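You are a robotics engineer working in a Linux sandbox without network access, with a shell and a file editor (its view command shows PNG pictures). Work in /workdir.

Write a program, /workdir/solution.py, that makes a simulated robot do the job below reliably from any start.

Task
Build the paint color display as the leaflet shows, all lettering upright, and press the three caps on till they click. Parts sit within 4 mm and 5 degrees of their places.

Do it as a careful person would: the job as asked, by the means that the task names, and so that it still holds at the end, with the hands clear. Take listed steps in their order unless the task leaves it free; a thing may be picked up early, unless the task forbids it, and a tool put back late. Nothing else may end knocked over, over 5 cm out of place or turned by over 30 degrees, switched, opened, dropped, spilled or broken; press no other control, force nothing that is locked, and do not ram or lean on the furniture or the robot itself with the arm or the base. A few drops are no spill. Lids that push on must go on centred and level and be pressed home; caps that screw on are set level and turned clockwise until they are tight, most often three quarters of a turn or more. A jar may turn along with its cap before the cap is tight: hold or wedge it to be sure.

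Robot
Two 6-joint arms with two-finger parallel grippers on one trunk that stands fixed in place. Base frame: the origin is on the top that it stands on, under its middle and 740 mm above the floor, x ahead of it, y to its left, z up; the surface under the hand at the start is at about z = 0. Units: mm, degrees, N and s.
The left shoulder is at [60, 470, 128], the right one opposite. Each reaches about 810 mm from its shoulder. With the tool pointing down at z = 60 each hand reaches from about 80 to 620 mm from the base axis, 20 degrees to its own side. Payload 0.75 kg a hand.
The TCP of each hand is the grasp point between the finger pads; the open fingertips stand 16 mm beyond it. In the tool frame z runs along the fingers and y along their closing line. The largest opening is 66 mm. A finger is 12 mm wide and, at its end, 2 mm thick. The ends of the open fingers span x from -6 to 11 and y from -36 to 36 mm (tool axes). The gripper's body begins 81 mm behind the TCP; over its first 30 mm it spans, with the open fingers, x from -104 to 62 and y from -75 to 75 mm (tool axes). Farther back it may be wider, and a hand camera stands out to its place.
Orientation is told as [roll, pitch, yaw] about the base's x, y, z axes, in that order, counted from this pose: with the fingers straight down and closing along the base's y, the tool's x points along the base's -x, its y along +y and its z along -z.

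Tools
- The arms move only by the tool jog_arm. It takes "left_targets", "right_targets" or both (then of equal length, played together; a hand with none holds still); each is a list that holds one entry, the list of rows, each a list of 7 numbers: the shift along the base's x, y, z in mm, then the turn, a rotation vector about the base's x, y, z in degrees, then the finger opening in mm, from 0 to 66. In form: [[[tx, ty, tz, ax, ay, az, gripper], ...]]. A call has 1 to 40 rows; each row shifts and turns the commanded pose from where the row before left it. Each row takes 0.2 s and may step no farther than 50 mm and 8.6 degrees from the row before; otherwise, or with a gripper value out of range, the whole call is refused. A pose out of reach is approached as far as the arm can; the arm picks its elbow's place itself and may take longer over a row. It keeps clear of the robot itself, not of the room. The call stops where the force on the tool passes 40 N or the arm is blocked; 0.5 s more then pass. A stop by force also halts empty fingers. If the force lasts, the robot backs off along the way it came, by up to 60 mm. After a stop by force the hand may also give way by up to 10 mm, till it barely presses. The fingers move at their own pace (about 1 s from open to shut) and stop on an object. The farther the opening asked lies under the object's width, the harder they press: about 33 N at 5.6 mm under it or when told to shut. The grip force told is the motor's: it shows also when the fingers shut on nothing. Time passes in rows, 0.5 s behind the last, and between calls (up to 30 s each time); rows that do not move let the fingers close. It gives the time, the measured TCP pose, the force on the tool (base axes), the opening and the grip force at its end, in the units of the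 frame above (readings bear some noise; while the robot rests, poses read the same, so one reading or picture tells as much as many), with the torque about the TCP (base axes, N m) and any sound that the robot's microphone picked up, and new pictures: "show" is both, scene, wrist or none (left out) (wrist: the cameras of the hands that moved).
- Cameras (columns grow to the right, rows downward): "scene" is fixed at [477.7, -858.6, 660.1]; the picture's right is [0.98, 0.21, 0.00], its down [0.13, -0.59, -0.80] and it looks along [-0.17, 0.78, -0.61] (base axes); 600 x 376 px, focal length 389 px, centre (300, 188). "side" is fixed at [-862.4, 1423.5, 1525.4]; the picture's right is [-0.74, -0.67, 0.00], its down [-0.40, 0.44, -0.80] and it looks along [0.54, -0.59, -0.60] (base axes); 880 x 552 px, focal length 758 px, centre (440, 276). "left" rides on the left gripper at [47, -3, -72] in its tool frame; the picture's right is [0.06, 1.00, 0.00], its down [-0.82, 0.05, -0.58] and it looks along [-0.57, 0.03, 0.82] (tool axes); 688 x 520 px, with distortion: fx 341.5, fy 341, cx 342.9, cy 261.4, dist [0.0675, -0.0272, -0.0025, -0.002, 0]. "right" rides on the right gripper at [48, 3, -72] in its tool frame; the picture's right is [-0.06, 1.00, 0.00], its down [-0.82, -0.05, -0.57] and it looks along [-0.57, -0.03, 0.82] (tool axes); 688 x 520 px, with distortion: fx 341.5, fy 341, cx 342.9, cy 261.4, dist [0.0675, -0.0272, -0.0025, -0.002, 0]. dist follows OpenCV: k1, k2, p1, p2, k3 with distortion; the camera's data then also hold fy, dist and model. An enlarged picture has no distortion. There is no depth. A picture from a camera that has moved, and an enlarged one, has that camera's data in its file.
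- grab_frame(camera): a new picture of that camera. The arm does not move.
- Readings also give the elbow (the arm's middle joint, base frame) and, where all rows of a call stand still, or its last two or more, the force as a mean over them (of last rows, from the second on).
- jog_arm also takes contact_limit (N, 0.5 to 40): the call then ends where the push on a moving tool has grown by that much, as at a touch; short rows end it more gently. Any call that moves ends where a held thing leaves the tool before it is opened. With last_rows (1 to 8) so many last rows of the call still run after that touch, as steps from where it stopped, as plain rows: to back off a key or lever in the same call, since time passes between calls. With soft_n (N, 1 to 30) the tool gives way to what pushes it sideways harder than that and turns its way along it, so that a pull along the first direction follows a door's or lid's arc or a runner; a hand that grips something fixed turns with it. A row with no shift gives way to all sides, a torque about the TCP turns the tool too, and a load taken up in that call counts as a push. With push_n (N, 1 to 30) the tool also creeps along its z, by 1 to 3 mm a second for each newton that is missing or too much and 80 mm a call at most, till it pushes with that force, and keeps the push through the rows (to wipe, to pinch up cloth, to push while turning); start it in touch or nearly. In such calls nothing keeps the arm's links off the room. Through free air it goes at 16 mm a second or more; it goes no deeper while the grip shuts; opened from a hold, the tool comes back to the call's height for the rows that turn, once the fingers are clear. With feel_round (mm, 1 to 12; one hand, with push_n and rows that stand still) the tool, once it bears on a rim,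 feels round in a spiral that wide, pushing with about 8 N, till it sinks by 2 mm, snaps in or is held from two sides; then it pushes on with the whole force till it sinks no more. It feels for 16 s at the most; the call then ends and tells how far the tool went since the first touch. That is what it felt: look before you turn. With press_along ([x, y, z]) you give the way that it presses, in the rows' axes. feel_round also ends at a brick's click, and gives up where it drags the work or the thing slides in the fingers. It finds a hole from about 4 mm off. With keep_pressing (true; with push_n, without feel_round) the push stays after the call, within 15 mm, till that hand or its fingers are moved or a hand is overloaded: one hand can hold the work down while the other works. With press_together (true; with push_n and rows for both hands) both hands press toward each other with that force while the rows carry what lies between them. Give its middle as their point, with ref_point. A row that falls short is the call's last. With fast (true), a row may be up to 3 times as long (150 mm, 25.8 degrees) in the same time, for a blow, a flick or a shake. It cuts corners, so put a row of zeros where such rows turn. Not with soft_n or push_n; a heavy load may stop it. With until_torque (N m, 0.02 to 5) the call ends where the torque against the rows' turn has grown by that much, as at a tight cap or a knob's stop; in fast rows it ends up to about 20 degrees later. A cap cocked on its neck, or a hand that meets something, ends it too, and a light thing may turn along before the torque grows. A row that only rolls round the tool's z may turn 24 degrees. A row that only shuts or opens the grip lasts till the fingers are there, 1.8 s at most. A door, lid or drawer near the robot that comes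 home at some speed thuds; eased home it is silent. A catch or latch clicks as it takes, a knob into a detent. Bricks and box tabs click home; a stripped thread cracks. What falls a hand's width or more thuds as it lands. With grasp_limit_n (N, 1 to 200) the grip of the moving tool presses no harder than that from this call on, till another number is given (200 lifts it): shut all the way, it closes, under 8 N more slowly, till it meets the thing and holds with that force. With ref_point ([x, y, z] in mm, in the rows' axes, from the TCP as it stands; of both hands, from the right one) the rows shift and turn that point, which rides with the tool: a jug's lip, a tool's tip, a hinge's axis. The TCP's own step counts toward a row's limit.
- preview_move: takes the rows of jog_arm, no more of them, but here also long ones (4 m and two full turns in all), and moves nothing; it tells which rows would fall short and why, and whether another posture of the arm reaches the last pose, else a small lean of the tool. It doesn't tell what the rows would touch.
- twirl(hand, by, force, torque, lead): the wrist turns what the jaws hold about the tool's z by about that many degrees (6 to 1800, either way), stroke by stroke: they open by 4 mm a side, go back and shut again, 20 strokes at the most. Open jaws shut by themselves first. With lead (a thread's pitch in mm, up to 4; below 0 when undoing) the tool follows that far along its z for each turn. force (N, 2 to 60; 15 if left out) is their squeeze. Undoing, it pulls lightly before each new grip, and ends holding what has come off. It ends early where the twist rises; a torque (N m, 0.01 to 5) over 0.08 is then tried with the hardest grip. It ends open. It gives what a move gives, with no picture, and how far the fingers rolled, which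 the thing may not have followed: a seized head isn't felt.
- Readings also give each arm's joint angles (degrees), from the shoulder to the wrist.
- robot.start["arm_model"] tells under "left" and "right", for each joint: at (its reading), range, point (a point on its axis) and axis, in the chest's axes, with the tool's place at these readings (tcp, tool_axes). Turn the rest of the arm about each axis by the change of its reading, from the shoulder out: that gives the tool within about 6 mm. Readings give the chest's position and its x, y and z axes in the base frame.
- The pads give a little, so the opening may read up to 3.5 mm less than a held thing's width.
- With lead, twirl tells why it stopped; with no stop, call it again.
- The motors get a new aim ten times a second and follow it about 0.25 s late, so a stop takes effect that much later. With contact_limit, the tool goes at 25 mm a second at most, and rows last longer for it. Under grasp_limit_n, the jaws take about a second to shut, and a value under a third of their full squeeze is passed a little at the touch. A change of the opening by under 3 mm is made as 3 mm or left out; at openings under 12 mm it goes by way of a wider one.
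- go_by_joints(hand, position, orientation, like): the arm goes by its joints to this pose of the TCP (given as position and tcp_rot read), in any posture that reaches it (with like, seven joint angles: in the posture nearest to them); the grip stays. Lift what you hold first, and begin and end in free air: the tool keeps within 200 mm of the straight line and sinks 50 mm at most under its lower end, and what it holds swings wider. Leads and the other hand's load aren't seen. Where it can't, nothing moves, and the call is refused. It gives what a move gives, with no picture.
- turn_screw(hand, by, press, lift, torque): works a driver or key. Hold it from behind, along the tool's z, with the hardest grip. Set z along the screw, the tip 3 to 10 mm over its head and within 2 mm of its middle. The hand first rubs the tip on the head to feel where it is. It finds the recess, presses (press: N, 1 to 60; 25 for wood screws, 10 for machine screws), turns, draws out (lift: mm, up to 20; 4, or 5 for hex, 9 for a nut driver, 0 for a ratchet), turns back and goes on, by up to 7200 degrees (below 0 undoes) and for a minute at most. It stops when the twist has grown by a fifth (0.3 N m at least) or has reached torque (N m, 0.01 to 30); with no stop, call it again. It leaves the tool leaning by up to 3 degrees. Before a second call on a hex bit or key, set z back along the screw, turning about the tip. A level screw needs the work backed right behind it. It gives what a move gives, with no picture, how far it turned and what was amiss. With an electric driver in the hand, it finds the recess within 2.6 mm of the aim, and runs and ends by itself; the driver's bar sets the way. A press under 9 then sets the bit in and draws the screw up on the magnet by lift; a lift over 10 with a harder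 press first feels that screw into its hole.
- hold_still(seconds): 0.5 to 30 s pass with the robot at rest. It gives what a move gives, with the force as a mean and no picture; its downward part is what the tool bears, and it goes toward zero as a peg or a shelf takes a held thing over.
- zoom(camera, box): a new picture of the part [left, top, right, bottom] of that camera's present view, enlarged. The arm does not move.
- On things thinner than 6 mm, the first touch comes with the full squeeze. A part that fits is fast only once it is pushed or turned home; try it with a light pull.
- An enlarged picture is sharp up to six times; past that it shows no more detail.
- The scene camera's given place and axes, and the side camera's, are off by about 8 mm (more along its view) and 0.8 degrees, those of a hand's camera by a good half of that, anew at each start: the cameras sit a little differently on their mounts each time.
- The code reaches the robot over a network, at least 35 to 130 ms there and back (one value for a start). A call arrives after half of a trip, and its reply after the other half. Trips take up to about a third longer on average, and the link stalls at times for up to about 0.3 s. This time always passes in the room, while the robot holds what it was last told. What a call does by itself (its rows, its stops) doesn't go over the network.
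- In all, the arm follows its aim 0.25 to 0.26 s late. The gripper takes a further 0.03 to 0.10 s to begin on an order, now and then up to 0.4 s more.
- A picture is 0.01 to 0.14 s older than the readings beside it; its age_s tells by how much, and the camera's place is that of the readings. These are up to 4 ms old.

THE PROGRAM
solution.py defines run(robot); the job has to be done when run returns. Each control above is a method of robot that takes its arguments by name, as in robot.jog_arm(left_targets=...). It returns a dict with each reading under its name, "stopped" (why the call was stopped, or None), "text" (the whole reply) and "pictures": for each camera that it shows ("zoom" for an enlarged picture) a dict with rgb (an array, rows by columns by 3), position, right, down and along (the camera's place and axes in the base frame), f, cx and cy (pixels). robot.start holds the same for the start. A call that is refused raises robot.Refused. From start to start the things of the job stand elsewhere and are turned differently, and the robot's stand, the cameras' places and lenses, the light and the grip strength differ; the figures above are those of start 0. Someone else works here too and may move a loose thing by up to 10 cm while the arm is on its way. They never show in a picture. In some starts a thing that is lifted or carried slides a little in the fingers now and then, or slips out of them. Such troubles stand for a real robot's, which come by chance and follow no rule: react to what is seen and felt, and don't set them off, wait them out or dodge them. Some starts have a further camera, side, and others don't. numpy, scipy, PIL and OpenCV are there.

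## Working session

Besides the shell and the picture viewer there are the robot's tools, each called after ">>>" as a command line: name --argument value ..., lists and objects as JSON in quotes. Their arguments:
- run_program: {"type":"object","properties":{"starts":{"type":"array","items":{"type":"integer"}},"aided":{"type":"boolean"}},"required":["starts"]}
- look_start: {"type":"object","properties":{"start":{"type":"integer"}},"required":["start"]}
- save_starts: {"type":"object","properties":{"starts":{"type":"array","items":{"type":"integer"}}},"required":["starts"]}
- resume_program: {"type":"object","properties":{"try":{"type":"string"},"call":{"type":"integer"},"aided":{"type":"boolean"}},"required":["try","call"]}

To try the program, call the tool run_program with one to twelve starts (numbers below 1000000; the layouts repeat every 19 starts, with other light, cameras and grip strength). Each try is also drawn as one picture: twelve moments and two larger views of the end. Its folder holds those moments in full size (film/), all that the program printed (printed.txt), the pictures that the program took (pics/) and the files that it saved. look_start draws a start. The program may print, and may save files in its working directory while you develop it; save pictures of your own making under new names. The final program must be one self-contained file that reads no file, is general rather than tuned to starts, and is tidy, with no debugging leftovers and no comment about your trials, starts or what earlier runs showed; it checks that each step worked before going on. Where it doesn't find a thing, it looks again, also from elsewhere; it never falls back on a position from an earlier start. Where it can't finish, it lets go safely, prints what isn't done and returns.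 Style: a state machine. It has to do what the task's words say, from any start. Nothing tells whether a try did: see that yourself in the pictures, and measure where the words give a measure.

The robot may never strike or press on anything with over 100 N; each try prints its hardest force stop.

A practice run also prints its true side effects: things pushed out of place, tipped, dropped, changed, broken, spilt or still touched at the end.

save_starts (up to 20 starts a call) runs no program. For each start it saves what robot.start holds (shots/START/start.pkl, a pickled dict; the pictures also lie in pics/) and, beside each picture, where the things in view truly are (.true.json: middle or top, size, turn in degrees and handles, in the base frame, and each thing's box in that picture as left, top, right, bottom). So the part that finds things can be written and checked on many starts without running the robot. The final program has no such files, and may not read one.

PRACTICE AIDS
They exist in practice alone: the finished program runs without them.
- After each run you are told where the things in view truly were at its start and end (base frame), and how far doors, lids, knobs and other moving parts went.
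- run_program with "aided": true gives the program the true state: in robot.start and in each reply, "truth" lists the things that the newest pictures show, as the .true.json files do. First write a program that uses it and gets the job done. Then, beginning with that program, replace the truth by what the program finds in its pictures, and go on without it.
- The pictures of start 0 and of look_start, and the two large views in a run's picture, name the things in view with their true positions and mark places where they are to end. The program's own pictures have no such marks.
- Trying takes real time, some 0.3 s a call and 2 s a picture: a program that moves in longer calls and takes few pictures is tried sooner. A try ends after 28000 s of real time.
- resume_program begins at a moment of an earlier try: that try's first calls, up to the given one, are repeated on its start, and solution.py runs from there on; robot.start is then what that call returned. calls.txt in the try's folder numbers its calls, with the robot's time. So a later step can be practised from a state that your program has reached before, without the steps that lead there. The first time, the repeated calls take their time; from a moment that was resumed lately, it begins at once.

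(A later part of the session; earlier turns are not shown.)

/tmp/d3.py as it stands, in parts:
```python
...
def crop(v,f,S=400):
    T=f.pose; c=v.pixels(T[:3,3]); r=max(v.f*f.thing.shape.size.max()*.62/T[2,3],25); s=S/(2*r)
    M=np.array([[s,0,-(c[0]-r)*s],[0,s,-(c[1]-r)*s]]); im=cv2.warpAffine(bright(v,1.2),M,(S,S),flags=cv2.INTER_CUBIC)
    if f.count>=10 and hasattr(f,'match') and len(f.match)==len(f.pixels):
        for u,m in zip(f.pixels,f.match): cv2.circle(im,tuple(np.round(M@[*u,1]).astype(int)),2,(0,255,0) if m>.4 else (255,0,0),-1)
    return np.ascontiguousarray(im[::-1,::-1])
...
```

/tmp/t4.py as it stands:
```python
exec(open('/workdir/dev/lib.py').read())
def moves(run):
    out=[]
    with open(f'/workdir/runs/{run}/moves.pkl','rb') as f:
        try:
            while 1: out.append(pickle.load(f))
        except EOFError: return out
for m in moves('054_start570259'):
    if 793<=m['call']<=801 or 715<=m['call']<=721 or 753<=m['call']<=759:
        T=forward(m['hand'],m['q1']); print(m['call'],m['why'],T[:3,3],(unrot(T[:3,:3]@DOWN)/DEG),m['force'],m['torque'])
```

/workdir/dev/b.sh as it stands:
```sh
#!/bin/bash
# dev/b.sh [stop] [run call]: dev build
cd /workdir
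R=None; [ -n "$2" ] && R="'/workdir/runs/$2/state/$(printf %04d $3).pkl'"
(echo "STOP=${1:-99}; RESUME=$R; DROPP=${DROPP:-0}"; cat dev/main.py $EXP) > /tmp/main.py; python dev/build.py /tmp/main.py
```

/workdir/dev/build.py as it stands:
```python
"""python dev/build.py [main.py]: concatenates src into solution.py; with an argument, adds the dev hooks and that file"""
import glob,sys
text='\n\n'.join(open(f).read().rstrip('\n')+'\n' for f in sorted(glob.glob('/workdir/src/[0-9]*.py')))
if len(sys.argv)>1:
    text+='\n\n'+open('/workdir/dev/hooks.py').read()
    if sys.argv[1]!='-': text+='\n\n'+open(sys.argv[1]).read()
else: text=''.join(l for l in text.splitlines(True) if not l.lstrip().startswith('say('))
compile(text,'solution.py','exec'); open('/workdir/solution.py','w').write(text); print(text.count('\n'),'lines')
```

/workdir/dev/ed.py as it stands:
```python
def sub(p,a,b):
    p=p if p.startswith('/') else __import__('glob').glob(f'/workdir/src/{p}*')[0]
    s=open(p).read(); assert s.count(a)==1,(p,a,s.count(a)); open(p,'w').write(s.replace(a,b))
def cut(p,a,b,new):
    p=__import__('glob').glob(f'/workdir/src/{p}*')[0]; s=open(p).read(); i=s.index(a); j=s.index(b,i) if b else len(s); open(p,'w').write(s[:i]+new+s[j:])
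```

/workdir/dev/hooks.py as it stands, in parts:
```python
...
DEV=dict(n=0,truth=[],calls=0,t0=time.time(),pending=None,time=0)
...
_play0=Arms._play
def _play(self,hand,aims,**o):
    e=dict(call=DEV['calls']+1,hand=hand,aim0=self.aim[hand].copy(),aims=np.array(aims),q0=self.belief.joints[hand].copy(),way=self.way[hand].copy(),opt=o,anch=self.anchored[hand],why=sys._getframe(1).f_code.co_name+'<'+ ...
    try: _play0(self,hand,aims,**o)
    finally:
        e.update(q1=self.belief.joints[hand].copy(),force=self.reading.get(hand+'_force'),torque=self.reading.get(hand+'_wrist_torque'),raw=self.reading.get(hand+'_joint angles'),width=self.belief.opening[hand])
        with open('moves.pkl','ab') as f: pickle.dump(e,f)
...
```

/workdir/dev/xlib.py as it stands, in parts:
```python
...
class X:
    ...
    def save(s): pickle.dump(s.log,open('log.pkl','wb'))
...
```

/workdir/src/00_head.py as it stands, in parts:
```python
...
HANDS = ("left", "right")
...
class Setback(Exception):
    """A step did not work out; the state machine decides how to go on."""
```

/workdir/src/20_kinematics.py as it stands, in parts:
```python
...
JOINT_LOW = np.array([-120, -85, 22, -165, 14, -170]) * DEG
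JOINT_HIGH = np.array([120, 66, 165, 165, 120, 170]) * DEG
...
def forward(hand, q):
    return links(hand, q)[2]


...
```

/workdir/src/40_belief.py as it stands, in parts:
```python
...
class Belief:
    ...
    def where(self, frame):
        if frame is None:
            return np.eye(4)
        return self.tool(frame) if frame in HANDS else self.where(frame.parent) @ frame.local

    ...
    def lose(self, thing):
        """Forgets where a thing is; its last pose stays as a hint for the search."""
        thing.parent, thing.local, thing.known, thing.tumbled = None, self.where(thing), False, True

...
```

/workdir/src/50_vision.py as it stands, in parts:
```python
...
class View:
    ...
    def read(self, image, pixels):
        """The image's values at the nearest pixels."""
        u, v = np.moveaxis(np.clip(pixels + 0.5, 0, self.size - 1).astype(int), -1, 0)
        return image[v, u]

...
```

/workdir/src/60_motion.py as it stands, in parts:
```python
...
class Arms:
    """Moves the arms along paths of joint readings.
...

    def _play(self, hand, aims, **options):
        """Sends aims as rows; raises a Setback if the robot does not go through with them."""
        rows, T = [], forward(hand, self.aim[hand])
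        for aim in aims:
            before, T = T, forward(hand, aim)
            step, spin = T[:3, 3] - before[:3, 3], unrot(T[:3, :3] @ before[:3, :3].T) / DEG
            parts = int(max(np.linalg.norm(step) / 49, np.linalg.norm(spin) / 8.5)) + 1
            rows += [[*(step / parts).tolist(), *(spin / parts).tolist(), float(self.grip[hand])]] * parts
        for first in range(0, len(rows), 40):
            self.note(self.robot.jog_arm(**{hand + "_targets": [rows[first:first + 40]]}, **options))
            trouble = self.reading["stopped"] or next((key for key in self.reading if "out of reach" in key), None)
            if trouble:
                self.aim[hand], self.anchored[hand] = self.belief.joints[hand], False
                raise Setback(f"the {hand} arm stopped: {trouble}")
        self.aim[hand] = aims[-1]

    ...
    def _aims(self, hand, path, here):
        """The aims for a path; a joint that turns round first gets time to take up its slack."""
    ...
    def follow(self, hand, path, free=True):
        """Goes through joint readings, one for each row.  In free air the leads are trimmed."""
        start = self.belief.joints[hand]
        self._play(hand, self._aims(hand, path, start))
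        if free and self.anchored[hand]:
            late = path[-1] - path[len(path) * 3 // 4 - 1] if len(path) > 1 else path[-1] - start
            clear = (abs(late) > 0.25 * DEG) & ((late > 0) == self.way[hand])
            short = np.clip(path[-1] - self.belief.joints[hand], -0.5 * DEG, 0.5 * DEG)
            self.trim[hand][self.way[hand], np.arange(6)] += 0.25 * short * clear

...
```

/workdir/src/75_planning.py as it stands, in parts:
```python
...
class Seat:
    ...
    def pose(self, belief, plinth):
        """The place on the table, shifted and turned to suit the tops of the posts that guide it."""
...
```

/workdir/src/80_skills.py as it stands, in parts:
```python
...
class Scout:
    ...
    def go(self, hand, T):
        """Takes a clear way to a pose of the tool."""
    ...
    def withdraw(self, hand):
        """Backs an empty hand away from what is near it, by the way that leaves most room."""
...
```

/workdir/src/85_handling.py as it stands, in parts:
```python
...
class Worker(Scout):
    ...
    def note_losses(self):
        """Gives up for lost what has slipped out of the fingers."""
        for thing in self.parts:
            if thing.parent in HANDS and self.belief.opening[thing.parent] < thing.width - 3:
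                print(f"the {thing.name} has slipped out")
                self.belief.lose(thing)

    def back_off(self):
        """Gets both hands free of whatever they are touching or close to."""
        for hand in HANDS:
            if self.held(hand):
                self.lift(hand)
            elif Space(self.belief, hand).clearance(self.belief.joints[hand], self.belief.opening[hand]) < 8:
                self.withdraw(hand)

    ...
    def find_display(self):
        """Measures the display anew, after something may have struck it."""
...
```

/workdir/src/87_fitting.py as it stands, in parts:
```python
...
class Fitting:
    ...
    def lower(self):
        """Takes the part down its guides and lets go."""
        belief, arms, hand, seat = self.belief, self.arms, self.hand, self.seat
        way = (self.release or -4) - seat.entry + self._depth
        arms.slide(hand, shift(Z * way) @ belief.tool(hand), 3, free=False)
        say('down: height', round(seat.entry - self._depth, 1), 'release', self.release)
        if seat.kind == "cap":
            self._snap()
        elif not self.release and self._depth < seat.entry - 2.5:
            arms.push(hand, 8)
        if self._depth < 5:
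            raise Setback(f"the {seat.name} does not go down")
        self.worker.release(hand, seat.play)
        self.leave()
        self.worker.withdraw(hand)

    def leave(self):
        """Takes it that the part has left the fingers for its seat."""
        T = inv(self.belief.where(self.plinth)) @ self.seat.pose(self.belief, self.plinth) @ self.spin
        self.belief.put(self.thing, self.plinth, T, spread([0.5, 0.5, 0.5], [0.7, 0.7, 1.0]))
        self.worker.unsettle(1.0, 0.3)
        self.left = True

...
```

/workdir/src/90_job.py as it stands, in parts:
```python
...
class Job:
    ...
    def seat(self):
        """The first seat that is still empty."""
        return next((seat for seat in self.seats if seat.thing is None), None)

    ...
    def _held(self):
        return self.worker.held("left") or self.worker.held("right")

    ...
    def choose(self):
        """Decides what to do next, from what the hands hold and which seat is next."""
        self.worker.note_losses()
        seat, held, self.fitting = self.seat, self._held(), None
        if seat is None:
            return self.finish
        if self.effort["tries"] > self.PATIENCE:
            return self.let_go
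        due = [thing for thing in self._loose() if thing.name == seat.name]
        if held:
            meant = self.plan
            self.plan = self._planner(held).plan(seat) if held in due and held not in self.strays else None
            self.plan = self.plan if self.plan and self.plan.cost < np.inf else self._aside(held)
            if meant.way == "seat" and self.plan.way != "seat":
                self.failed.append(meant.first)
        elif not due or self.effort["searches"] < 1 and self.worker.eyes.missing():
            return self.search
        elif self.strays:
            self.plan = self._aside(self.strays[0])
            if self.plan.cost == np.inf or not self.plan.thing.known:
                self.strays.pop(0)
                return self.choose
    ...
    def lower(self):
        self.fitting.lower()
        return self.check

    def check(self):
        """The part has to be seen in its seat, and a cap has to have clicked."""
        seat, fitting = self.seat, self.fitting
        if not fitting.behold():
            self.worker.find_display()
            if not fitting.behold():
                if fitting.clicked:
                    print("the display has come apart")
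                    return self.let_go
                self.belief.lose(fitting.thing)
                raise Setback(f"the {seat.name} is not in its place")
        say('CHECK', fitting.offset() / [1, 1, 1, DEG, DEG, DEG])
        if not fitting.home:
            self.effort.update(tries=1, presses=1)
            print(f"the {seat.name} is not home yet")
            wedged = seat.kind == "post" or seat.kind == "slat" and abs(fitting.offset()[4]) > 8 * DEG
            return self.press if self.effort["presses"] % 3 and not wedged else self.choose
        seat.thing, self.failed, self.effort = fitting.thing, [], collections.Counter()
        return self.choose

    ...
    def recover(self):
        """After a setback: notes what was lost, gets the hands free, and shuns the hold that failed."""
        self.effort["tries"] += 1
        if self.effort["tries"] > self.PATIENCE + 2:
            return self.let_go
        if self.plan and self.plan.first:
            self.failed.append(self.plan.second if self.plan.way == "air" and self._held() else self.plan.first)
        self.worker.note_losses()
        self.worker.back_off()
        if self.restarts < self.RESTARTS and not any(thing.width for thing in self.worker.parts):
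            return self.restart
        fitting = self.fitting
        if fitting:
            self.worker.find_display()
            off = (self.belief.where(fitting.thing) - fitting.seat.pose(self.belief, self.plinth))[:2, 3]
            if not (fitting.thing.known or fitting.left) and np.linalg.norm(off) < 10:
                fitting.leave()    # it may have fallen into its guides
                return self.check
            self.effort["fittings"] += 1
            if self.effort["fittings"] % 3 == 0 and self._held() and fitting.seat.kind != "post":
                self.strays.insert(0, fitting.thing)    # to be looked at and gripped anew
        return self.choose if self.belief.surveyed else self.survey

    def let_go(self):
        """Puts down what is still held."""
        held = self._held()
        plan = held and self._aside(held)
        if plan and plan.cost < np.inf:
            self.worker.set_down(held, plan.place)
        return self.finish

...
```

```bash
cd /workdir; python - <<'E'
exec(open('dev/ed.py').read())
sub('60','''    def _play(self, hand, aims, **options):
        """Sends aims as rows; raises a Setback if the robot does not go through with them."""
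''','''    def _play(self, hand, aims, travelling=False, **options):
        """Sends aims as rows; raises a Setback if the robot stops, or falls short on a travel."""
''')
sub('60','''            trouble = self.reading["stopped"] or next((key for key in self.reading if "out of reach" in key), None)
            if trouble:
                self.aim[hand], self.anchored[hand] = self.belief.joints[hand], False
                raise Setback(f"the {hand} arm stopped: {trouble}")
''','''            short = any("out of reach" in key for key in self.reading)
            self.anchored[hand] &= not short
            if self.reading["stopped"] or short and travelling:
                self.aim[hand], self.anchored[hand] = self.belief.joints[hand], False
                raise Setback(f"the {hand} arm stopped: {self.reading['stopped'] or 'out of reach'}")
''')
sub('60','''self._play(hand, self._aims(hand, path, start))''','''self._play(hand, self._aims(hand, path, start), travelling=True)''')
sub('85','''        """Gives up for lost what has slipped out of the fingers."""
        for thing in self.parts:
            if thing.parent in HANDS and self.belief.opening[thing.parent] < thing.width - 3:
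                print(f"the {thing.name} has slipped out")
''','''        """Gives up for lost what is no longer in the fingers."""
        for thing in filter(None, map(self.held, HANDS)):
            if self.arms.grip[thing.parent] > 0 or self.belief.opening[thing.parent] < thing.width - 3:
                print(f"the {thing.name} has left the fingers")
''')
sub('87','''        """Takes the part down its guides and lets go."""
''','''        """Takes the part down its guides."""
''')
sub('87','''        self.worker.release(hand, seat.play)
        self.leave()
        self.worker.withdraw(hand)
''','''
    def let_go(self):
        self.worker.release(self.hand, self.seat.play)
        self.leave()
        self.worker.withdraw(self.hand)
''')
sub('90','''        self.fitting.lower()
        return self.check
''','''        self.fitting.lower()
        return self.release

    def release(self):
        self.fitting.let_go()
        return self.check
''')
sub('90','''                self.belief.lose(fitting.thing)
                raise Setback''','''                self.belief.lose(fitting.thing)
                self.fitting = None
                raise Setback''')
sub('90','''        self.worker.note_losses()
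        self.worker.back_off()
        if self.restarts < self.RESTARTS and not any(thing.width for thing in self.worker.parts):
            return self.restart
        fitting = self.fitting
        if fitting:
            self.worker.find_display()
            off = (self.belief.where(fitting.thing) - fitting.seat.pose(self.belief, self.plinth))[:2, 3]
            if not (fitting.thing.known or fitting.left) and np.linalg.norm(off) < 10:
                fitting.leave()    # it may have fallen into its guides
                return self.check
''','''        fitting = self.fitting
        if fitting and fitting.clicked and self._held():
            return self.release
        self.worker.note_losses()
        self.worker.back_off()
        if self.restarts < self.RESTARTS and not any(thing.width for thing in self.worker.parts):
            return self.restart
        if fitting:
            self.worker.find_display()
            off = (self.belief.where(fitting.thing) - fitting.seat.pose(self.belief, self.plinth))[:2, 3]
            if not fitting.thing.known and np.linalg.norm(off) < 10:
                fitting.leave()    # it may have fallen into its guides
            if fitting.left:
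                return self.check
''')
E
sed -i 's/let_go/give_up/g' src/90_job.py; sed -i 's/self.fitting.give_up()/self.fitting.let_go()/' src/90_job.py; grep -n "give_up\|let_go" src/*; sed -i "s/def _play(self,hand,aims,\*\*o):/def _play(self,hand,aims,**o):/" dev/hooks.py; grep -n "def lose" -A10 src/40_belief.py; grep -v '^ *$' runs/053_start570159/printed.txt | awk -F'[][ ]' '$2>=728 && $2<=800' | grep -v -E ' pic|among' | cut -c1-130
```

```text
src/87_fitting.py:148:    def let_go(self):
src/90_job.py:28:                self.state = {self.give_up: self.finish, self.finish: self.report}.get(self.state, self.recover)
src/90_job.py:90:            return self.restart if self.restarts < self.RESTARTS else self.give_up
src/90_job.py:116:            return self.give_up
src/90_job.py:201:        self.fitting.let_go()
src/90_job.py:212:                    return self.give_up
src/90_job.py:233:            return self.give_up
src/90_job.py:255:    def give_up(self):
132:    def lose(self, thing):
133-        """Forgets where a thing is; its last pose stays as a hint for the search."""
134-        thing.parent, thing.local, thing.known, thing.tumbled = None, self.where(thing), False, True
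135-
136-    def loosen(self, thing, covariance):
137-        self.P[thing.index, thing.index] += covariance
138-
139-    def correct(self, frame, origin, seen, information):
140-        """Takes in a fit: `seen` is the best relative pose given the prior and a picture."""
141-        for _ in range(3):
142-            T, J = self.relative(frame, origin)
[743 1512s] 
[743 1512s] STATE recover 15 sign cpu 133
[756 1539s] STATE set_down 15 sign sign 2.8 Rx-21p30 table Lx-55p60 cpu 138
[778 1591s] STATE set_down 15 sign sign 3.0 Lx-53p60 table Lx-55p60 cpu 141
[796 1629s] STATE set_down 15 sign sign 3.4 Lx-56p60 table Lx55p60 cpu 144
```

```bash
cd /workdir; grep -v '^ *$' runs/053_start570159/printed.txt | awk -F'[][ ]' '$2>=715 && $2<=860' | grep -E 'STATE|CHECK|in hand' | cut -c1-130;  grep -v '^ *$' runs/053_start570159/printed.txt | grep -E 'STATE' | tail -14 | cut -c1-130; python - <<'E'
exec(open('/tmp/t4.py').read().split("for m in")[0])
for m in moves('053_start570159'):
    if 738<=m['call']<=744: print(m['call'],m['hand'],m['why'],m['anch'],np.degrees(m['aims'][-1]),np.degrees(m['q1']),m['force'])
print(np.degrees(JOINT_LOW),np.degrees(JOINT_HIGH))
E
```

```text
[721 1464s] STATE check 14 cap cpu 127
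[722 1464s] CHECK [-0.21  0.08  0.    0.    0.    0.  ]
[722 1464s] STATE pick 15 sign sign 2.7 Rx55p60 seat  cpu 127
[736 1494s] STATE pick 15 sign sign 2.5 Rx55p60 seat  cpu 132
[743 1512s] STATE recover 15 sign cpu 133
[744 1514s] STATE pick 15 sign sign 2.9 Rx-20p30 table Lx-55p60 cpu 136
[756 1539s] STATE set_down 15 sign sign 2.8 Rx-21p30 table Lx-55p60 cpu 138
[763 1556s] STATE pick 15 sign sign 1.6 Lx-55p60 seat  cpu 139
[778 1591s] STATE set_down 15 sign sign 3.0 Lx-53p60 table Lx-55p60 cpu 141
[786 1614s] STATE pick 15 sign sign 2.6 Lx-55p60 seat  cpu 142
[796 1629s] STATE set_down 15 sign sign 3.4 Lx-56p60 table Lx55p60 cpu 144
[804 1647s] STATE pick 15 sign sign 1.7 Lx55p60 seat  cpu 145
[818 1679s] STATE hover 15 sign sign 0.5 Lx57p60 seat  cpu 146
[834 1735s] in hand [-0.2  -0.25  0.25] [-0.33 -0.31  0.28]
[848 1754s] STATE check 15 sign cpu 152
[849 1754s] CHECK [ 0.5   0.17  0.54 -0.04 -0.18 -0.18]
[849 1754s] STATE finish 16 None cpu 152
[854 1771s] STATE report 16 None cpu 152
[722 1464s] STATE pick 15 sign sign 2.7 Rx55p60 seat  cpu 127
[736 1494s] STATE pick 15 sign sign 2.5 Rx55p60 seat  cpu 132
[743 1512s] STATE recover 15 sign cpu 133
[744 1514s] STATE pick 15 sign sign 2.9 Rx-20p30 table Lx-55p60 cpu 136
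[756 1539s] STATE set_down 15 sign sign 2.8 Rx-21p30 table Lx-55p60 cpu 138
[763 1556s] STATE pick 15 sign sign 1.6 Lx-55p60 seat  cpu 139
[778 1591s] STATE set_down 15 sign sign 3.0 Lx-53p60 table Lx-55p60 cpu 141
[786 1614s] STATE pick 15 sign sign 2.6 Lx-55p60 seat  cpu 142
[796 1629s] STATE set_down 15 sign sign 3.4 Lx-56p60 table Lx55p60 cpu 144
[804 1647s] STATE pick 15 sign sign 1.7 Lx55p60 seat  cpu 145
[818 1679s] STATE hover 15 sign sign 0.5 Lx57p60 seat  cpu 146
[848 1754s] STATE check 15 sign cpu 152
[849 1754s] STATE finish 16 None cpu 152
[854 1771s] STATE report 16 None cpu 152
739 right _nudge<relax True [  -6.      7.84  137.42   38.25   86.96 -159.41] [  -6.07    8.34  138.04   38.22   86.88 -159.51] [-0.6, -0.7, -1.1]
742 right set_grip<take True [  -6.      7.84  137.42   38.25   86.96 -159.41] [  -6.      8.3   137.99   38.2    86.86 -159.5 ] [-1.3, -1.0, -0.4]
743 right follow<take True [   4.64   10.73  147.88   49.24   75.39 -163.44] [   1.16   10.18  145.71   45.7    78.07 -162.49] [1.3, -0.1, 1.9]
744 right follow<slide False [  -2.89    7.31  141.97   41.56   82.76 -160.51] [  -2.59    8.54  142.86   41.74   82.48 -160.58] [-0.4, -0.4, -2.9]
[-120.  -85.   22. -165.   14. -170.] [120.  66. 165. 165. 120. 170.]
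```

```bash
cd /workdir; cat > /tmp/exp_fault.py <<'E'
_play1=Arms._play
def _playf(self,hand,aims,**o):
    rng=DEV.setdefault('frng',np.random.default_rng(int(os.getcwd().split('start')[1].split('_')[0])))
    why=sys._getframe(1).f_code.co_name+'<'+sys._getframe(2).f_code.co_name+'<'+sys._getframe(3).f_code.co_name
    hot=any(k in why for k in('release','withdraw','_snap','lower','take','set_down','lift','press'))
    fault=DEV['calls']>100 and rng.uniform()<(0.07 if hot else 0.012)
    if fault and len(aims)>6: aims=aims[:rng.integers(2,len(aims))]
    _play1(self,hand,aims,**o)
    if fault:
        self.aim[hand],self.anchored[hand]=self.belief.joints[hand],False
        raise Setback('test fault in '+why)
Arms._play=_playf
E
EXP=/tmp/exp_fault.py bash dev/b.sh
```

```text
2896 lines
```

>>> run_program --starts '[589000,589003,589008,589012]' --aided true

```text
start 589000: the program ran to its end; ended at 2267 s after 1151 calls; force stops 0; side effects: none; picture: runs/055_start589000/film.png
truly, at the start (base frame, mm): display plinth middle [399.0, -45.0, 17.0], turned -80.0 degrees; title sign middle [535.0, -391.0, 16.0], turned 105.0 degrees; top rail middle [233.0, -18.0, 6.0], turned 78.0 degrees; grooved post middle [471.0, -296.0, 93.0], turned -97.0 degrees; grooved post middle [464.0, -361.0, 93.0], turned -97.0 degrees; grooved post middle [456.0, -427.0, 93.0], turned -97.0 degrees; red sample slat middle [84.0, 204.0, 16.0], turned -2.0 degrees; orange sample slat middle [182.0, 173.0, 16.0], turned -126.0 degrees; yellow sample slat middle [414.0, 137.0, 16.0], turned -165.0 degrees; white sample slat middle [254.0, 347.0, 16.0], turned 79.0 degrees; black sample slat middle [459.0, 426.0, 16.0], turned -176.0 degrees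; blue sample slat middle [376.0, 216.0, 22.0], turned -90.0 degrees; green sample slat middle [163.0, 343.0, 16.0], turned 54.0 degrees; pink sample slat middle [534.0, 303.0, 16.0], turned -18.0 degrees; china post cap middle [111.0, 0.0, 12.0], turned 74.0 degrees; china post cap middle [316.0, -253.0, 12.0], turned -147.0 degrees
truly, at the end (base frame, mm): display plinth middle [399.0, -45.0, 17.0], turned -80.0 degrees; title sign middle [368.0, -50.0, 38.0], turned 100.0 degrees; top rail middle [413.0, -43.0, 170.0], turned 100.0 degrees; grooved post middle [413.0, -42.0, 99.0], turned -80.0 degrees; grooved post middle [430.0, -141.0, 99.0], turned 100.0 degrees; grooved post middle [396.0, 56.0, 99.0], turned -80.0 degrees; red sample slat middle [404.0, 7.0, 50.0], turned 99.0 degrees; orange sample slat middle [405.0, 7.0, 82.0], turned -80.0 degrees; yellow sample slat middle [404.0, 7.0, 114.0], turned -80.0 degrees; white sample slat middle [404.0, 7.0, 146.0], turned 100.0 degrees; black sample slat middle [422.0, -92.0, 50.0], turned -80.0 degrees; blue sample slat middle [421.0, -91.0, 82.0], turned -80.0 degrees; green sample slat middle [421.0, -92.0, 114.0], turned -80.0 degrees; pink sample slat middle [421.0, -92.0, 146.0], turned 100.0 degrees; china post cap middle [396.0, 56.0, 188.0], turned -89.0 degrees; china post cap middle [413.0, -42.0, 188.0], turned 65.0 degrees

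start 589003: the program ran to its end; ended at 287 s after 167 calls; force stops 7, the hardest at 53 N; side effects: show post1 is still touched; picture: runs/055_start589003/film.png
truly, at the start (base frame, mm): display plinth middle [364.0, -18.0, 17.0], turned -89.0 degrees; title sign middle [525.0, -322.0, 16.0], turned 101.0 degrees; top rail middle [243.0, 65.0, 6.0], turned 93.0 degrees; grooved post middle [443.0, -218.0, 93.0], turned -84.0 degrees; grooved post middle [451.0, -283.0, 93.0], turned -84.0 degrees; grooved post middle [458.0, -349.0, 93.0], turned -84.0 degrees; red sample slat middle [234.0, 395.0, 16.0], turned -106.0 degrees; orange sample slat middle [123.0, 176.0, 16.0], turned -37.0 degrees; yellow sample slat middle [458.0, 211.0, 16.0], turned -130.0 degrees; white sample slat middle [172.0, 247.0, 16.0], turned 10.0 degrees; black sample slat middle [520.0, 401.0, 16.0], turned 167.0 degrees; blue sample slat middle [139.0, -1.0, 16.0], turned 140.0 degrees; green sample slat middle [634.0, 269.0, 16.0], turned 7.0 degrees; pink sample slat middle [424.0, 149.0, 16.0], turned 173.0 degrees; china post cap middle [257.0, -190.0, 12.0], turned 131.0 degrees; china post cap middle [287.0, -359.0, 12.0], turned 10.0 degrees
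truly, at the end (base frame, mm): display plinth middle [364.0, -18.0, 17.0], turned -89.0 degrees; title sign middle [525.0, -322.0, 16.0], turned 101.0 degrees; top rail middle [243.0, 65.0, 6.0], turned 93.0 degrees; grooved post middle [378.0, -17.0, 99.0], turned -89.0 degrees; grooved post middle [246.0, -424.0, 216.0], turned -5.0 degrees; grooved post middle [376.0, 83.0, 99.0], turned -89.0 degrees; red sample slat middle [234.0, 395.0, 16.0], turned -106.0 degrees; orange sample slat middle [123.0, 176.0, 16.0], turned -37.0 degrees; yellow sample slat middle [458.0, 211.0, 16.0], turned -130.0 degrees; white sample slat middle [172.0, 247.0, 16.0], turned 10.0 degrees; black sample slat middle [520.0, 401.0, 16.0], turned 167.0 degrees; blue sample slat middle [139.0, -1.0, 16.0], turned 140.0 degrees; green sample slat middle [634.0, 269.0, 16.0], turned 7.0 degrees; pink sample slat middle [424.0, 149.0, 16.0], turned 173.0 degrees; china post cap middle [257.0, -190.0, 12.0], turned 131.0 degrees; china post cap middle [287.0, -359.0, 12.0], turned 10.0 degrees

start 589008: the program ran to its end; ended at 2091 s after 1051 calls; force stops 0; side effects: none; picture: runs/055_start589008/film.png
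truly, at the start (base frame, mm): display plinth middle [432.0, 62.0, 17.0], turned -81.0 degrees; title sign middle [458.0, -109.0, 16.0], turned -7.0 degrees; top rail middle [180.0, 254.0, 6.0], turned -120.0 degrees; grooved post middle [414.0, -193.0, 93.0], turned -82.0 degrees; grooved post middle [422.0, -259.0, 93.0], turned -82.0 degrees; grooved post middle [431.0, -324.0, 93.0], turned -82.0 degrees; red sample slat middle [241.0, 16.0, 16.0], turned 143.0 degrees; orange sample slat middle [350.0, 519.0, 16.0], turned 9.0 degrees; yellow sample slat middle [472.0, 303.0, 16.0], turned 68.0 degrees; white sample slat middle [292.0, 424.0, 22.0], turned -90.0 degrees; black sample slat middle [418.0, 424.0, 22.0], turned -90.0 degrees; blue sample slat middle [208.0, 458.0, 16.0], turned -85.0 degrees; green sample slat middle [497.0, 418.0, 16.0], turned -92.0 degrees; pink sample slat middle [292.0, 316.0, 22.0], turned -90.0 degrees; china post cap middle [310.0, -23.0, 12.0], turned -171.0 degrees; china post cap middle [305.0, -385.0, 12.0], turned -56.0 degrees
truly, at the end (base frame, mm): display plinth middle [432.0, 62.0, 17.0], turned -81.0 degrees; title sign middle [401.0, 57.0, 38.0], turned -81.0 degrees; top rail middle [446.0, 64.0, 170.0], turned 99.0 degrees; grooved post middle [430.0, 163.0, 99.0], turned -81.0 degrees; grooved post middle [462.0, -34.0, 99.0], turned -81.0 degrees; grooved post middle [446.0, 64.0, 99.0], turned -81.0 degrees; red sample slat middle [438.0, 113.0, 50.0], turned 99.0 degrees; orange sample slat middle [438.0, 113.0, 82.0], turned 99.0 degrees; yellow sample slat middle [438.0, 113.0, 114.0], turned 99.0 degrees; white sample slat middle [438.0, 113.0, 146.0], turned 99.0 degrees; black sample slat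 middle [454.0, 14.0, 50.0], turned -80.0 degrees; blue sample slat middle [454.0, 15.0, 82.0], turned 100.0 degrees; green sample slat middle [454.0, 15.0, 114.0], turned 100.0 degrees; pink sample slat middle [454.0, 15.0, 146.0], turned -81.0 degrees; china post cap middle [430.0, 163.0, 188.0], turned 46.0 degrees; china post cap middle [446.0, 64.0, 188.0], turned -166.0 degrees

start 589012: the program ran to its end; ended at 2167 s after 1098 calls; force stops 0; side effects: show rail is still touched; picture: runs/055_start589012/film.png
truly, at the start (base frame, mm): display plinth middle [413.0, -84.0, 17.0], turned 88.0 degrees; title sign middle [277.0, -97.0, 28.0], turned 162.0 degrees; top rail middle [268.0, -132.0, 6.0], turned 90.0 degrees; grooved post middle [320.0, -309.0, 93.0], turned -90.0 degrees; grooved post middle [320.0, -375.0, 93.0], turned -90.0 degrees; grooved post middle [320.0, -441.0, 93.0], turned -90.0 degrees; red sample slat middle [240.0, 190.0, 16.0], turned 72.0 degrees; orange sample slat middle [135.0, 304.0, 16.0], turned 175.0 degrees; yellow sample slat middle [452.0, 91.0, 5.0], turned 13.0 degrees; white sample slat middle [292.0, 274.0, 22.0], turned -90.0 degrees; black sample slat middle [139.0, 159.0, 16.0], turned 96.0 degrees; blue sample slat middle [489.0, 363.0, 16.0], turned -30.0 degrees; green sample slat middle [253.0, 55.0, 16.0], turned 137.0 degrees; pink sample slat middle [552.0, 231.0, 16.0], turned 76.0 degrees; china post cap middle [129.0, -13.0, 12.0], turned -100.0 degrees; china post cap middle [518.0, -428.0, 12.0], turned -20.0 degrees
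truly, at the end (base frame, mm): display plinth middle [413.0, -84.0, 17.0], turned 88.0 degrees; title sign middle [111.0, -153.0, 16.0], turned 143.0 degrees; top rail middle [209.0, 433.0, 286.0], turned 1.0 degrees; grooved post middle [395.0, -183.0, 99.0], turned 88.0 degrees; grooved post middle [398.0, -83.0, 99.0], turned 88.0 degrees; grooved post middle [402.0, 17.0, 99.0], turned -92.0 degrees; red sample slat middle [397.0, -132.0, 50.0], turned -92.0 degrees; orange sample slat middle [397.0, -132.0, 82.0], turned 88.0 degrees; yellow sample slat middle [397.0, -132.0, 114.0], turned 88.0 degrees; white sample slat middle [397.0, -132.0, 146.0], turned -92.0 degrees; black sample slat middle [400.0, -33.0, 50.0], turned 88.0 degrees; blue sample slat middle [400.0, -32.0, 82.0], turned -92.0 degrees; green sample slat middle [401.0, -32.0, 114.0], turned 88.0 degrees; pink sample slat middle [400.0, -32.0, 146.0], turned 88.0 degrees; china post cap middle [129.0, -13.0, 12.0], turned -100.0 degrees; china post cap middle [518.0, -428.0, 12.0], turned -20.0 degrees
```

```bash
cd /workdir; grep -v '^ *$' runs/055_start589003/printed.txt | grep -v -E ' pic|among|TRUTH' | cut -c1-150 | tail -62 | head -48; echo ======; grep -v '^ *$' runs/055_start589012/printed.txt | grep -E 'STATE|^[a-z]' | awk '/ 11 rail/{f=1} f' | cut -c1-110 | head -70
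```

```text
[85 150s] SIGHTS [False, True, True]
[85 150s] in hand [-0.6   0.12  0.36] [0.02 0.13 0.21]
[96 162s] aligned 0.14 h 12.5 sd [0.22 0.26 0.22]
[99 163s] seen: depth 6.2 [-0.19 -0.07 -6.28 -0.06 -0.07 -6.11]
[100 167s] down: height 0.7 release 0.0
[100 167s] STATE release 0 post cpu 27
[103 172s] STATE check 0 post cpu 27
[104 172s] CHECK [-0.07 -0.1   0.25  0.07  0.47  0.51]
[114 190s] STATE hover 1 post post 0.0 Rx-1p15 seat  cpu 29
[127 223s] SIGHTS [True, True, True]
[127 223s] in hand [-0.81  0.13  0.36] [ 0.35  0.03 -0.24]
[130 224s] aligned 0.38 h 11.8 sd [0.13 0.19 0.14]
[133 226s] seen: depth 7.6 [-0.2  -0.14 -7.64 -0.27 -0.14 -7.56]
[134 230s] down: height 0.3 release 0.0
[134 230s] STATE release 1 post cpu 34
[137 236s] STATE check 1 post cpu 34
[138 236s] CHECK [0.08 0.09 0.24 0.05 0.49 0.33]
[148 253s] STOPPED stopped in row 11 (right hand): the held thing left the tool; the commanded pose is now the measured one
[148 253s] 
the right arm stopped: stopped in row 11 (right hand): the held thing left the tool; the commanded pose is now the measured one
[148 253s] STATE recover 2 post cpu 35
the post has left the fingers
[148 253s] STATE search 2 post cpu 35
[150 256s] STOPPED stopped in row 7 (right hand): the force on the tool passed its limit at 52 N (the readings are from after the stop); the commanded
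[150 256s] 
the right arm stopped: stopped in row 7 (right hand): the force on the tool passed its limit at 52 N (the readings are from after the stop); the comma
[150 256s] STATE recover 2 post cpu 36
[150 256s] STATE search 2 post cpu 36
[152 259s] STOPPED stopped in row 6 (right hand): the force on the tool passed its limit at 48 N (the readings are from after the stop); the commanded
[152 259s] 
the right arm stopped: stopped in row 6 (right hand): the force on the tool passed its limit at 48 N (the readings are from after the stop); the comma
[152 259s] STATE recover 2 post cpu 36
[152 259s] STATE search 2 post cpu 36
[154 262s] STOPPED stopped in row 6 (right hand): the force on the tool passed its limit at 53 N (the readings are from after the stop); the commanded
[154 262s] 
the right arm stopped: stopped in row 6 (right hand): the force on the tool passed its limit at 53 N (the readings are from after the stop); the comma
[154 262s] STATE recover 2 post cpu 36
[154 262s] STATE search 2 post cpu 36
[156 265s] STOPPED stopped in row 6 (right hand): the force on the tool passed its limit at 47 N (the readings are from after the stop); the commanded
[156 265s] 
the right arm stopped: stopped in row 6 (right hand): the force on the tool passed its limit at 47 N (the readings are from after the stop); the comma
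[156 265s] STATE recover 2 post cpu 37
[156 265s] STATE search 2 post cpu 37
[158 268s] STOPPED stopped in row 6 (right hand): the force on the tool passed its limit at 45 N (the readings are from after the stop); the commanded
[158 268s] 
the right arm stopped: stopped in row 6 (right hand): the force on the tool passed its limit at 45 N (the readings are from after the stop); the comma
[158 268s] STATE recover 2 post cpu 37
[158 268s] STATE search 2 post cpu 37
======
[914 1820s] STATE pick 11 rail sign? sign 0.0 Rx0p0 table Lx0p0 cpu 189
test fault in _nudge<align<take
[924 1850s] STATE recover 11 rail sign? cpu 190
[925 1852s] STATE pick 11 rail sign? sign 0.0 Rx0p15 table Lx0p0 cpu 190
[937 1877s] STATE set_down 11 rail sign? sign 0.0 Rx-0p15 table Rx0p0 cpu 192
test fault in follow<slide<set_down
[940 1885s] STATE recover 11 rail sign? cpu 192
[941 1887s] STATE set_down 11 rail sign? sign 0.0 Rx-0p15 table Rx0p0 cpu 192
[949 1900s] STATE pick 11 rail rail 0.5 Rx0p15 seat  cpu 193
[959 1921s] STATE hover 11 rail rail 0.0 Rx1p16 seat  cpu 193
test fault in follow<sweep<_sweep
[960 1925s] STATE recover 11 rail cpu 194
[964 1925s] STATE hover 11 rail rail 0.0 Rx1p16 seat  cpu 194
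test fault in _nudge<align<enter
[984 1968s] STATE recover 11 rail cpu 198
[988 1968s] STATE hover 11 rail rail 0.0 Rx1p16 seat  cpu 198
test fault in follow<slide<lower
[1016 2015s] STATE recover 11 rail cpu 201
[1021 2018s] STATE set_down 11 rail rail? rail 1.0 Rx1p16 table Lx0p0 cpu 202
test fault in follow<slide<withdraw
[1031 2043s] STATE recover 11 rail rail? cpu 202
[1031 2043s] STATE pick 11 rail rail? rail 0.9 Lx0p0 table Lx0p0 cpu 204
the fingers missed the rail
[1043 2070s] STATE recover 11 rail rail? cpu 205
[1044 2072s] STATE pick 11 rail rail? rail 0.9 Lx20p0 table Lx0p0 cpu 207
[1049 2079s] STATE pick 11 rail rail? rail 0.9 Lx20p0 table Lx0p0 cpu 209
test fault in follow<take<pick
[1055 2090s] STATE recover 11 rail rail? cpu 210
[1056 2092s] STATE pick 11 rail rail? rail 0.9 Lx-20p0 table Lx0p0 cpu 211
test fault in set_grip<take<pick
[1063 2102s] STATE recover 11 rail rail? cpu 212
[1063 2102s] STATE pick 11 rail rail? rail 1.0 Lx40p0 table Lx0p0 cpu 214
test fault in _nudge<swing<take
[1073 2117s] STATE recover 11 rail rail? cpu 215
[1074 2120s] STATE pick 11 rail rail? rail 1.0 Lx-40p0 table Lx0p0 cpu 216
test fault in set_grip<take<pick
[1085 2137s] STATE recover 11 rail rail? cpu 217
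[1086 2139s] STATE pick 11 rail rail? rail 1.1 Rx-40p0 table Lx0p0 cpu 218
test fault in follow<sweep<_sweep
[1095 2158s] STATE recover 11 rail rail? cpu 219
[1095 2158s] STATE give_up 11 rail rail? cpu 219
[1095 2158s] STATE finish 11 rail rail? cpu 219
[1098 2167s] STATE report 11 rail rail? cpu 219
not done: rail, cap, cap, cap, sign
```

```bash
cd /workdir; python - <<'E'
exec(open('/tmp/t4.py').read().split("for m in")[0])
for m in moves('055_start589003'):
    if 144<=m['call']<=167:
        T=forward(m['hand'],m['q1']); print(m['call'],m['hand'],m['why'],T[:3,3].round(),'grip',m['grip'],m['width'],m['force'])
E
ls runs/055_start589003/film; python - <<'E'
from PIL import Image
import glob
fs=sorted(glob.glob('/workdir/runs/055_start589003/film/*'))[-3:]
W=Image.new('RGB',(1500,470))
for k,f in enumerate(fs):
    im=Image.open(f).convert('RGB'); w,h=im.size; W.paste(im.crop((int(w*.3),int(h*.2),int(w*.8),int(h*.95))).resize((500,470),Image.LANCZOS),(500*k,0))
W.save('/tmp/m.png')
E
```

```text
144 right _playf<set_grip [ 451. -287.  218.] grip 36.0 35.7 [-0.2, 0.5, -0.4]
145 right _playf<follow [ 451. -287.  152.] grip 36.0 35.7 [1.8, 0.2, 2.3]
146 right _playf<_nudge [ 451. -286.  149.] grip 36.0 35.7 [-1.6, -0.6, 1.1]
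147 right _playf<set_grip [ 451. -286.  149.] grip 0.0 20.8 [-3.1, -1.5, 2.9]
148 right _playf<follow [ 450. -286.  184.] grip 0.0 6.5 [0.0, 0.2, -2.2]
150 right _playf<follow [ 450. -272.  175.] grip 0.0 6.7 [-3.5, -0.9, 1.3]
152 right _playf<follow [ 450. -264.  175.] grip 0.0 6.9 [-2.1, 0.2, 4.1]
154 right _playf<follow [ 450. -258.  175.] grip 0.0 6.9 [-2.9, -2.0, 5.1]
156 right _playf<follow [ 451. -258.  175.] grip 0.0 7.1 [-1.4, -0.8, 8.1]
158 right _playf<follow [ 450. -258.  175.] grip 0.0 7.1 [-1.9, -1.2, 7.5]
160 right _playf<follow [ 450. -258.  175.] grip 0.0 7.1 [-1.5, -0.3, 6.4]
162 right _playf<follow [ 450. -258.  175.] grip 0.0 7.1 [-2.9, -1.6, 7.1]
164 right _playf<follow [ 247. -425.  298.] grip 0.0 6.7 [3.1, 0.1, 1.7]
165 right _playf<_nudge [ 247. -424.  297.] grip 0.0 6.7 [0.4, -0.1, 0.4]
166 left _playf<follow [234. 430. 298.] grip 66.0 65.9 [2.3, -1.3, 1.5]
167 left _playf<_nudge [235. 429. 297.] grip 66.0 65.9 [2.3, 0.0, 2.6]
00_0s.png
01_17s.png
02_36s.png
03_55s.png
04_73s.png
05_91s.png
06_106s.png
07_137s.png
08_167s.png
09_207s.png
10_245s.png
11_287s.png
```

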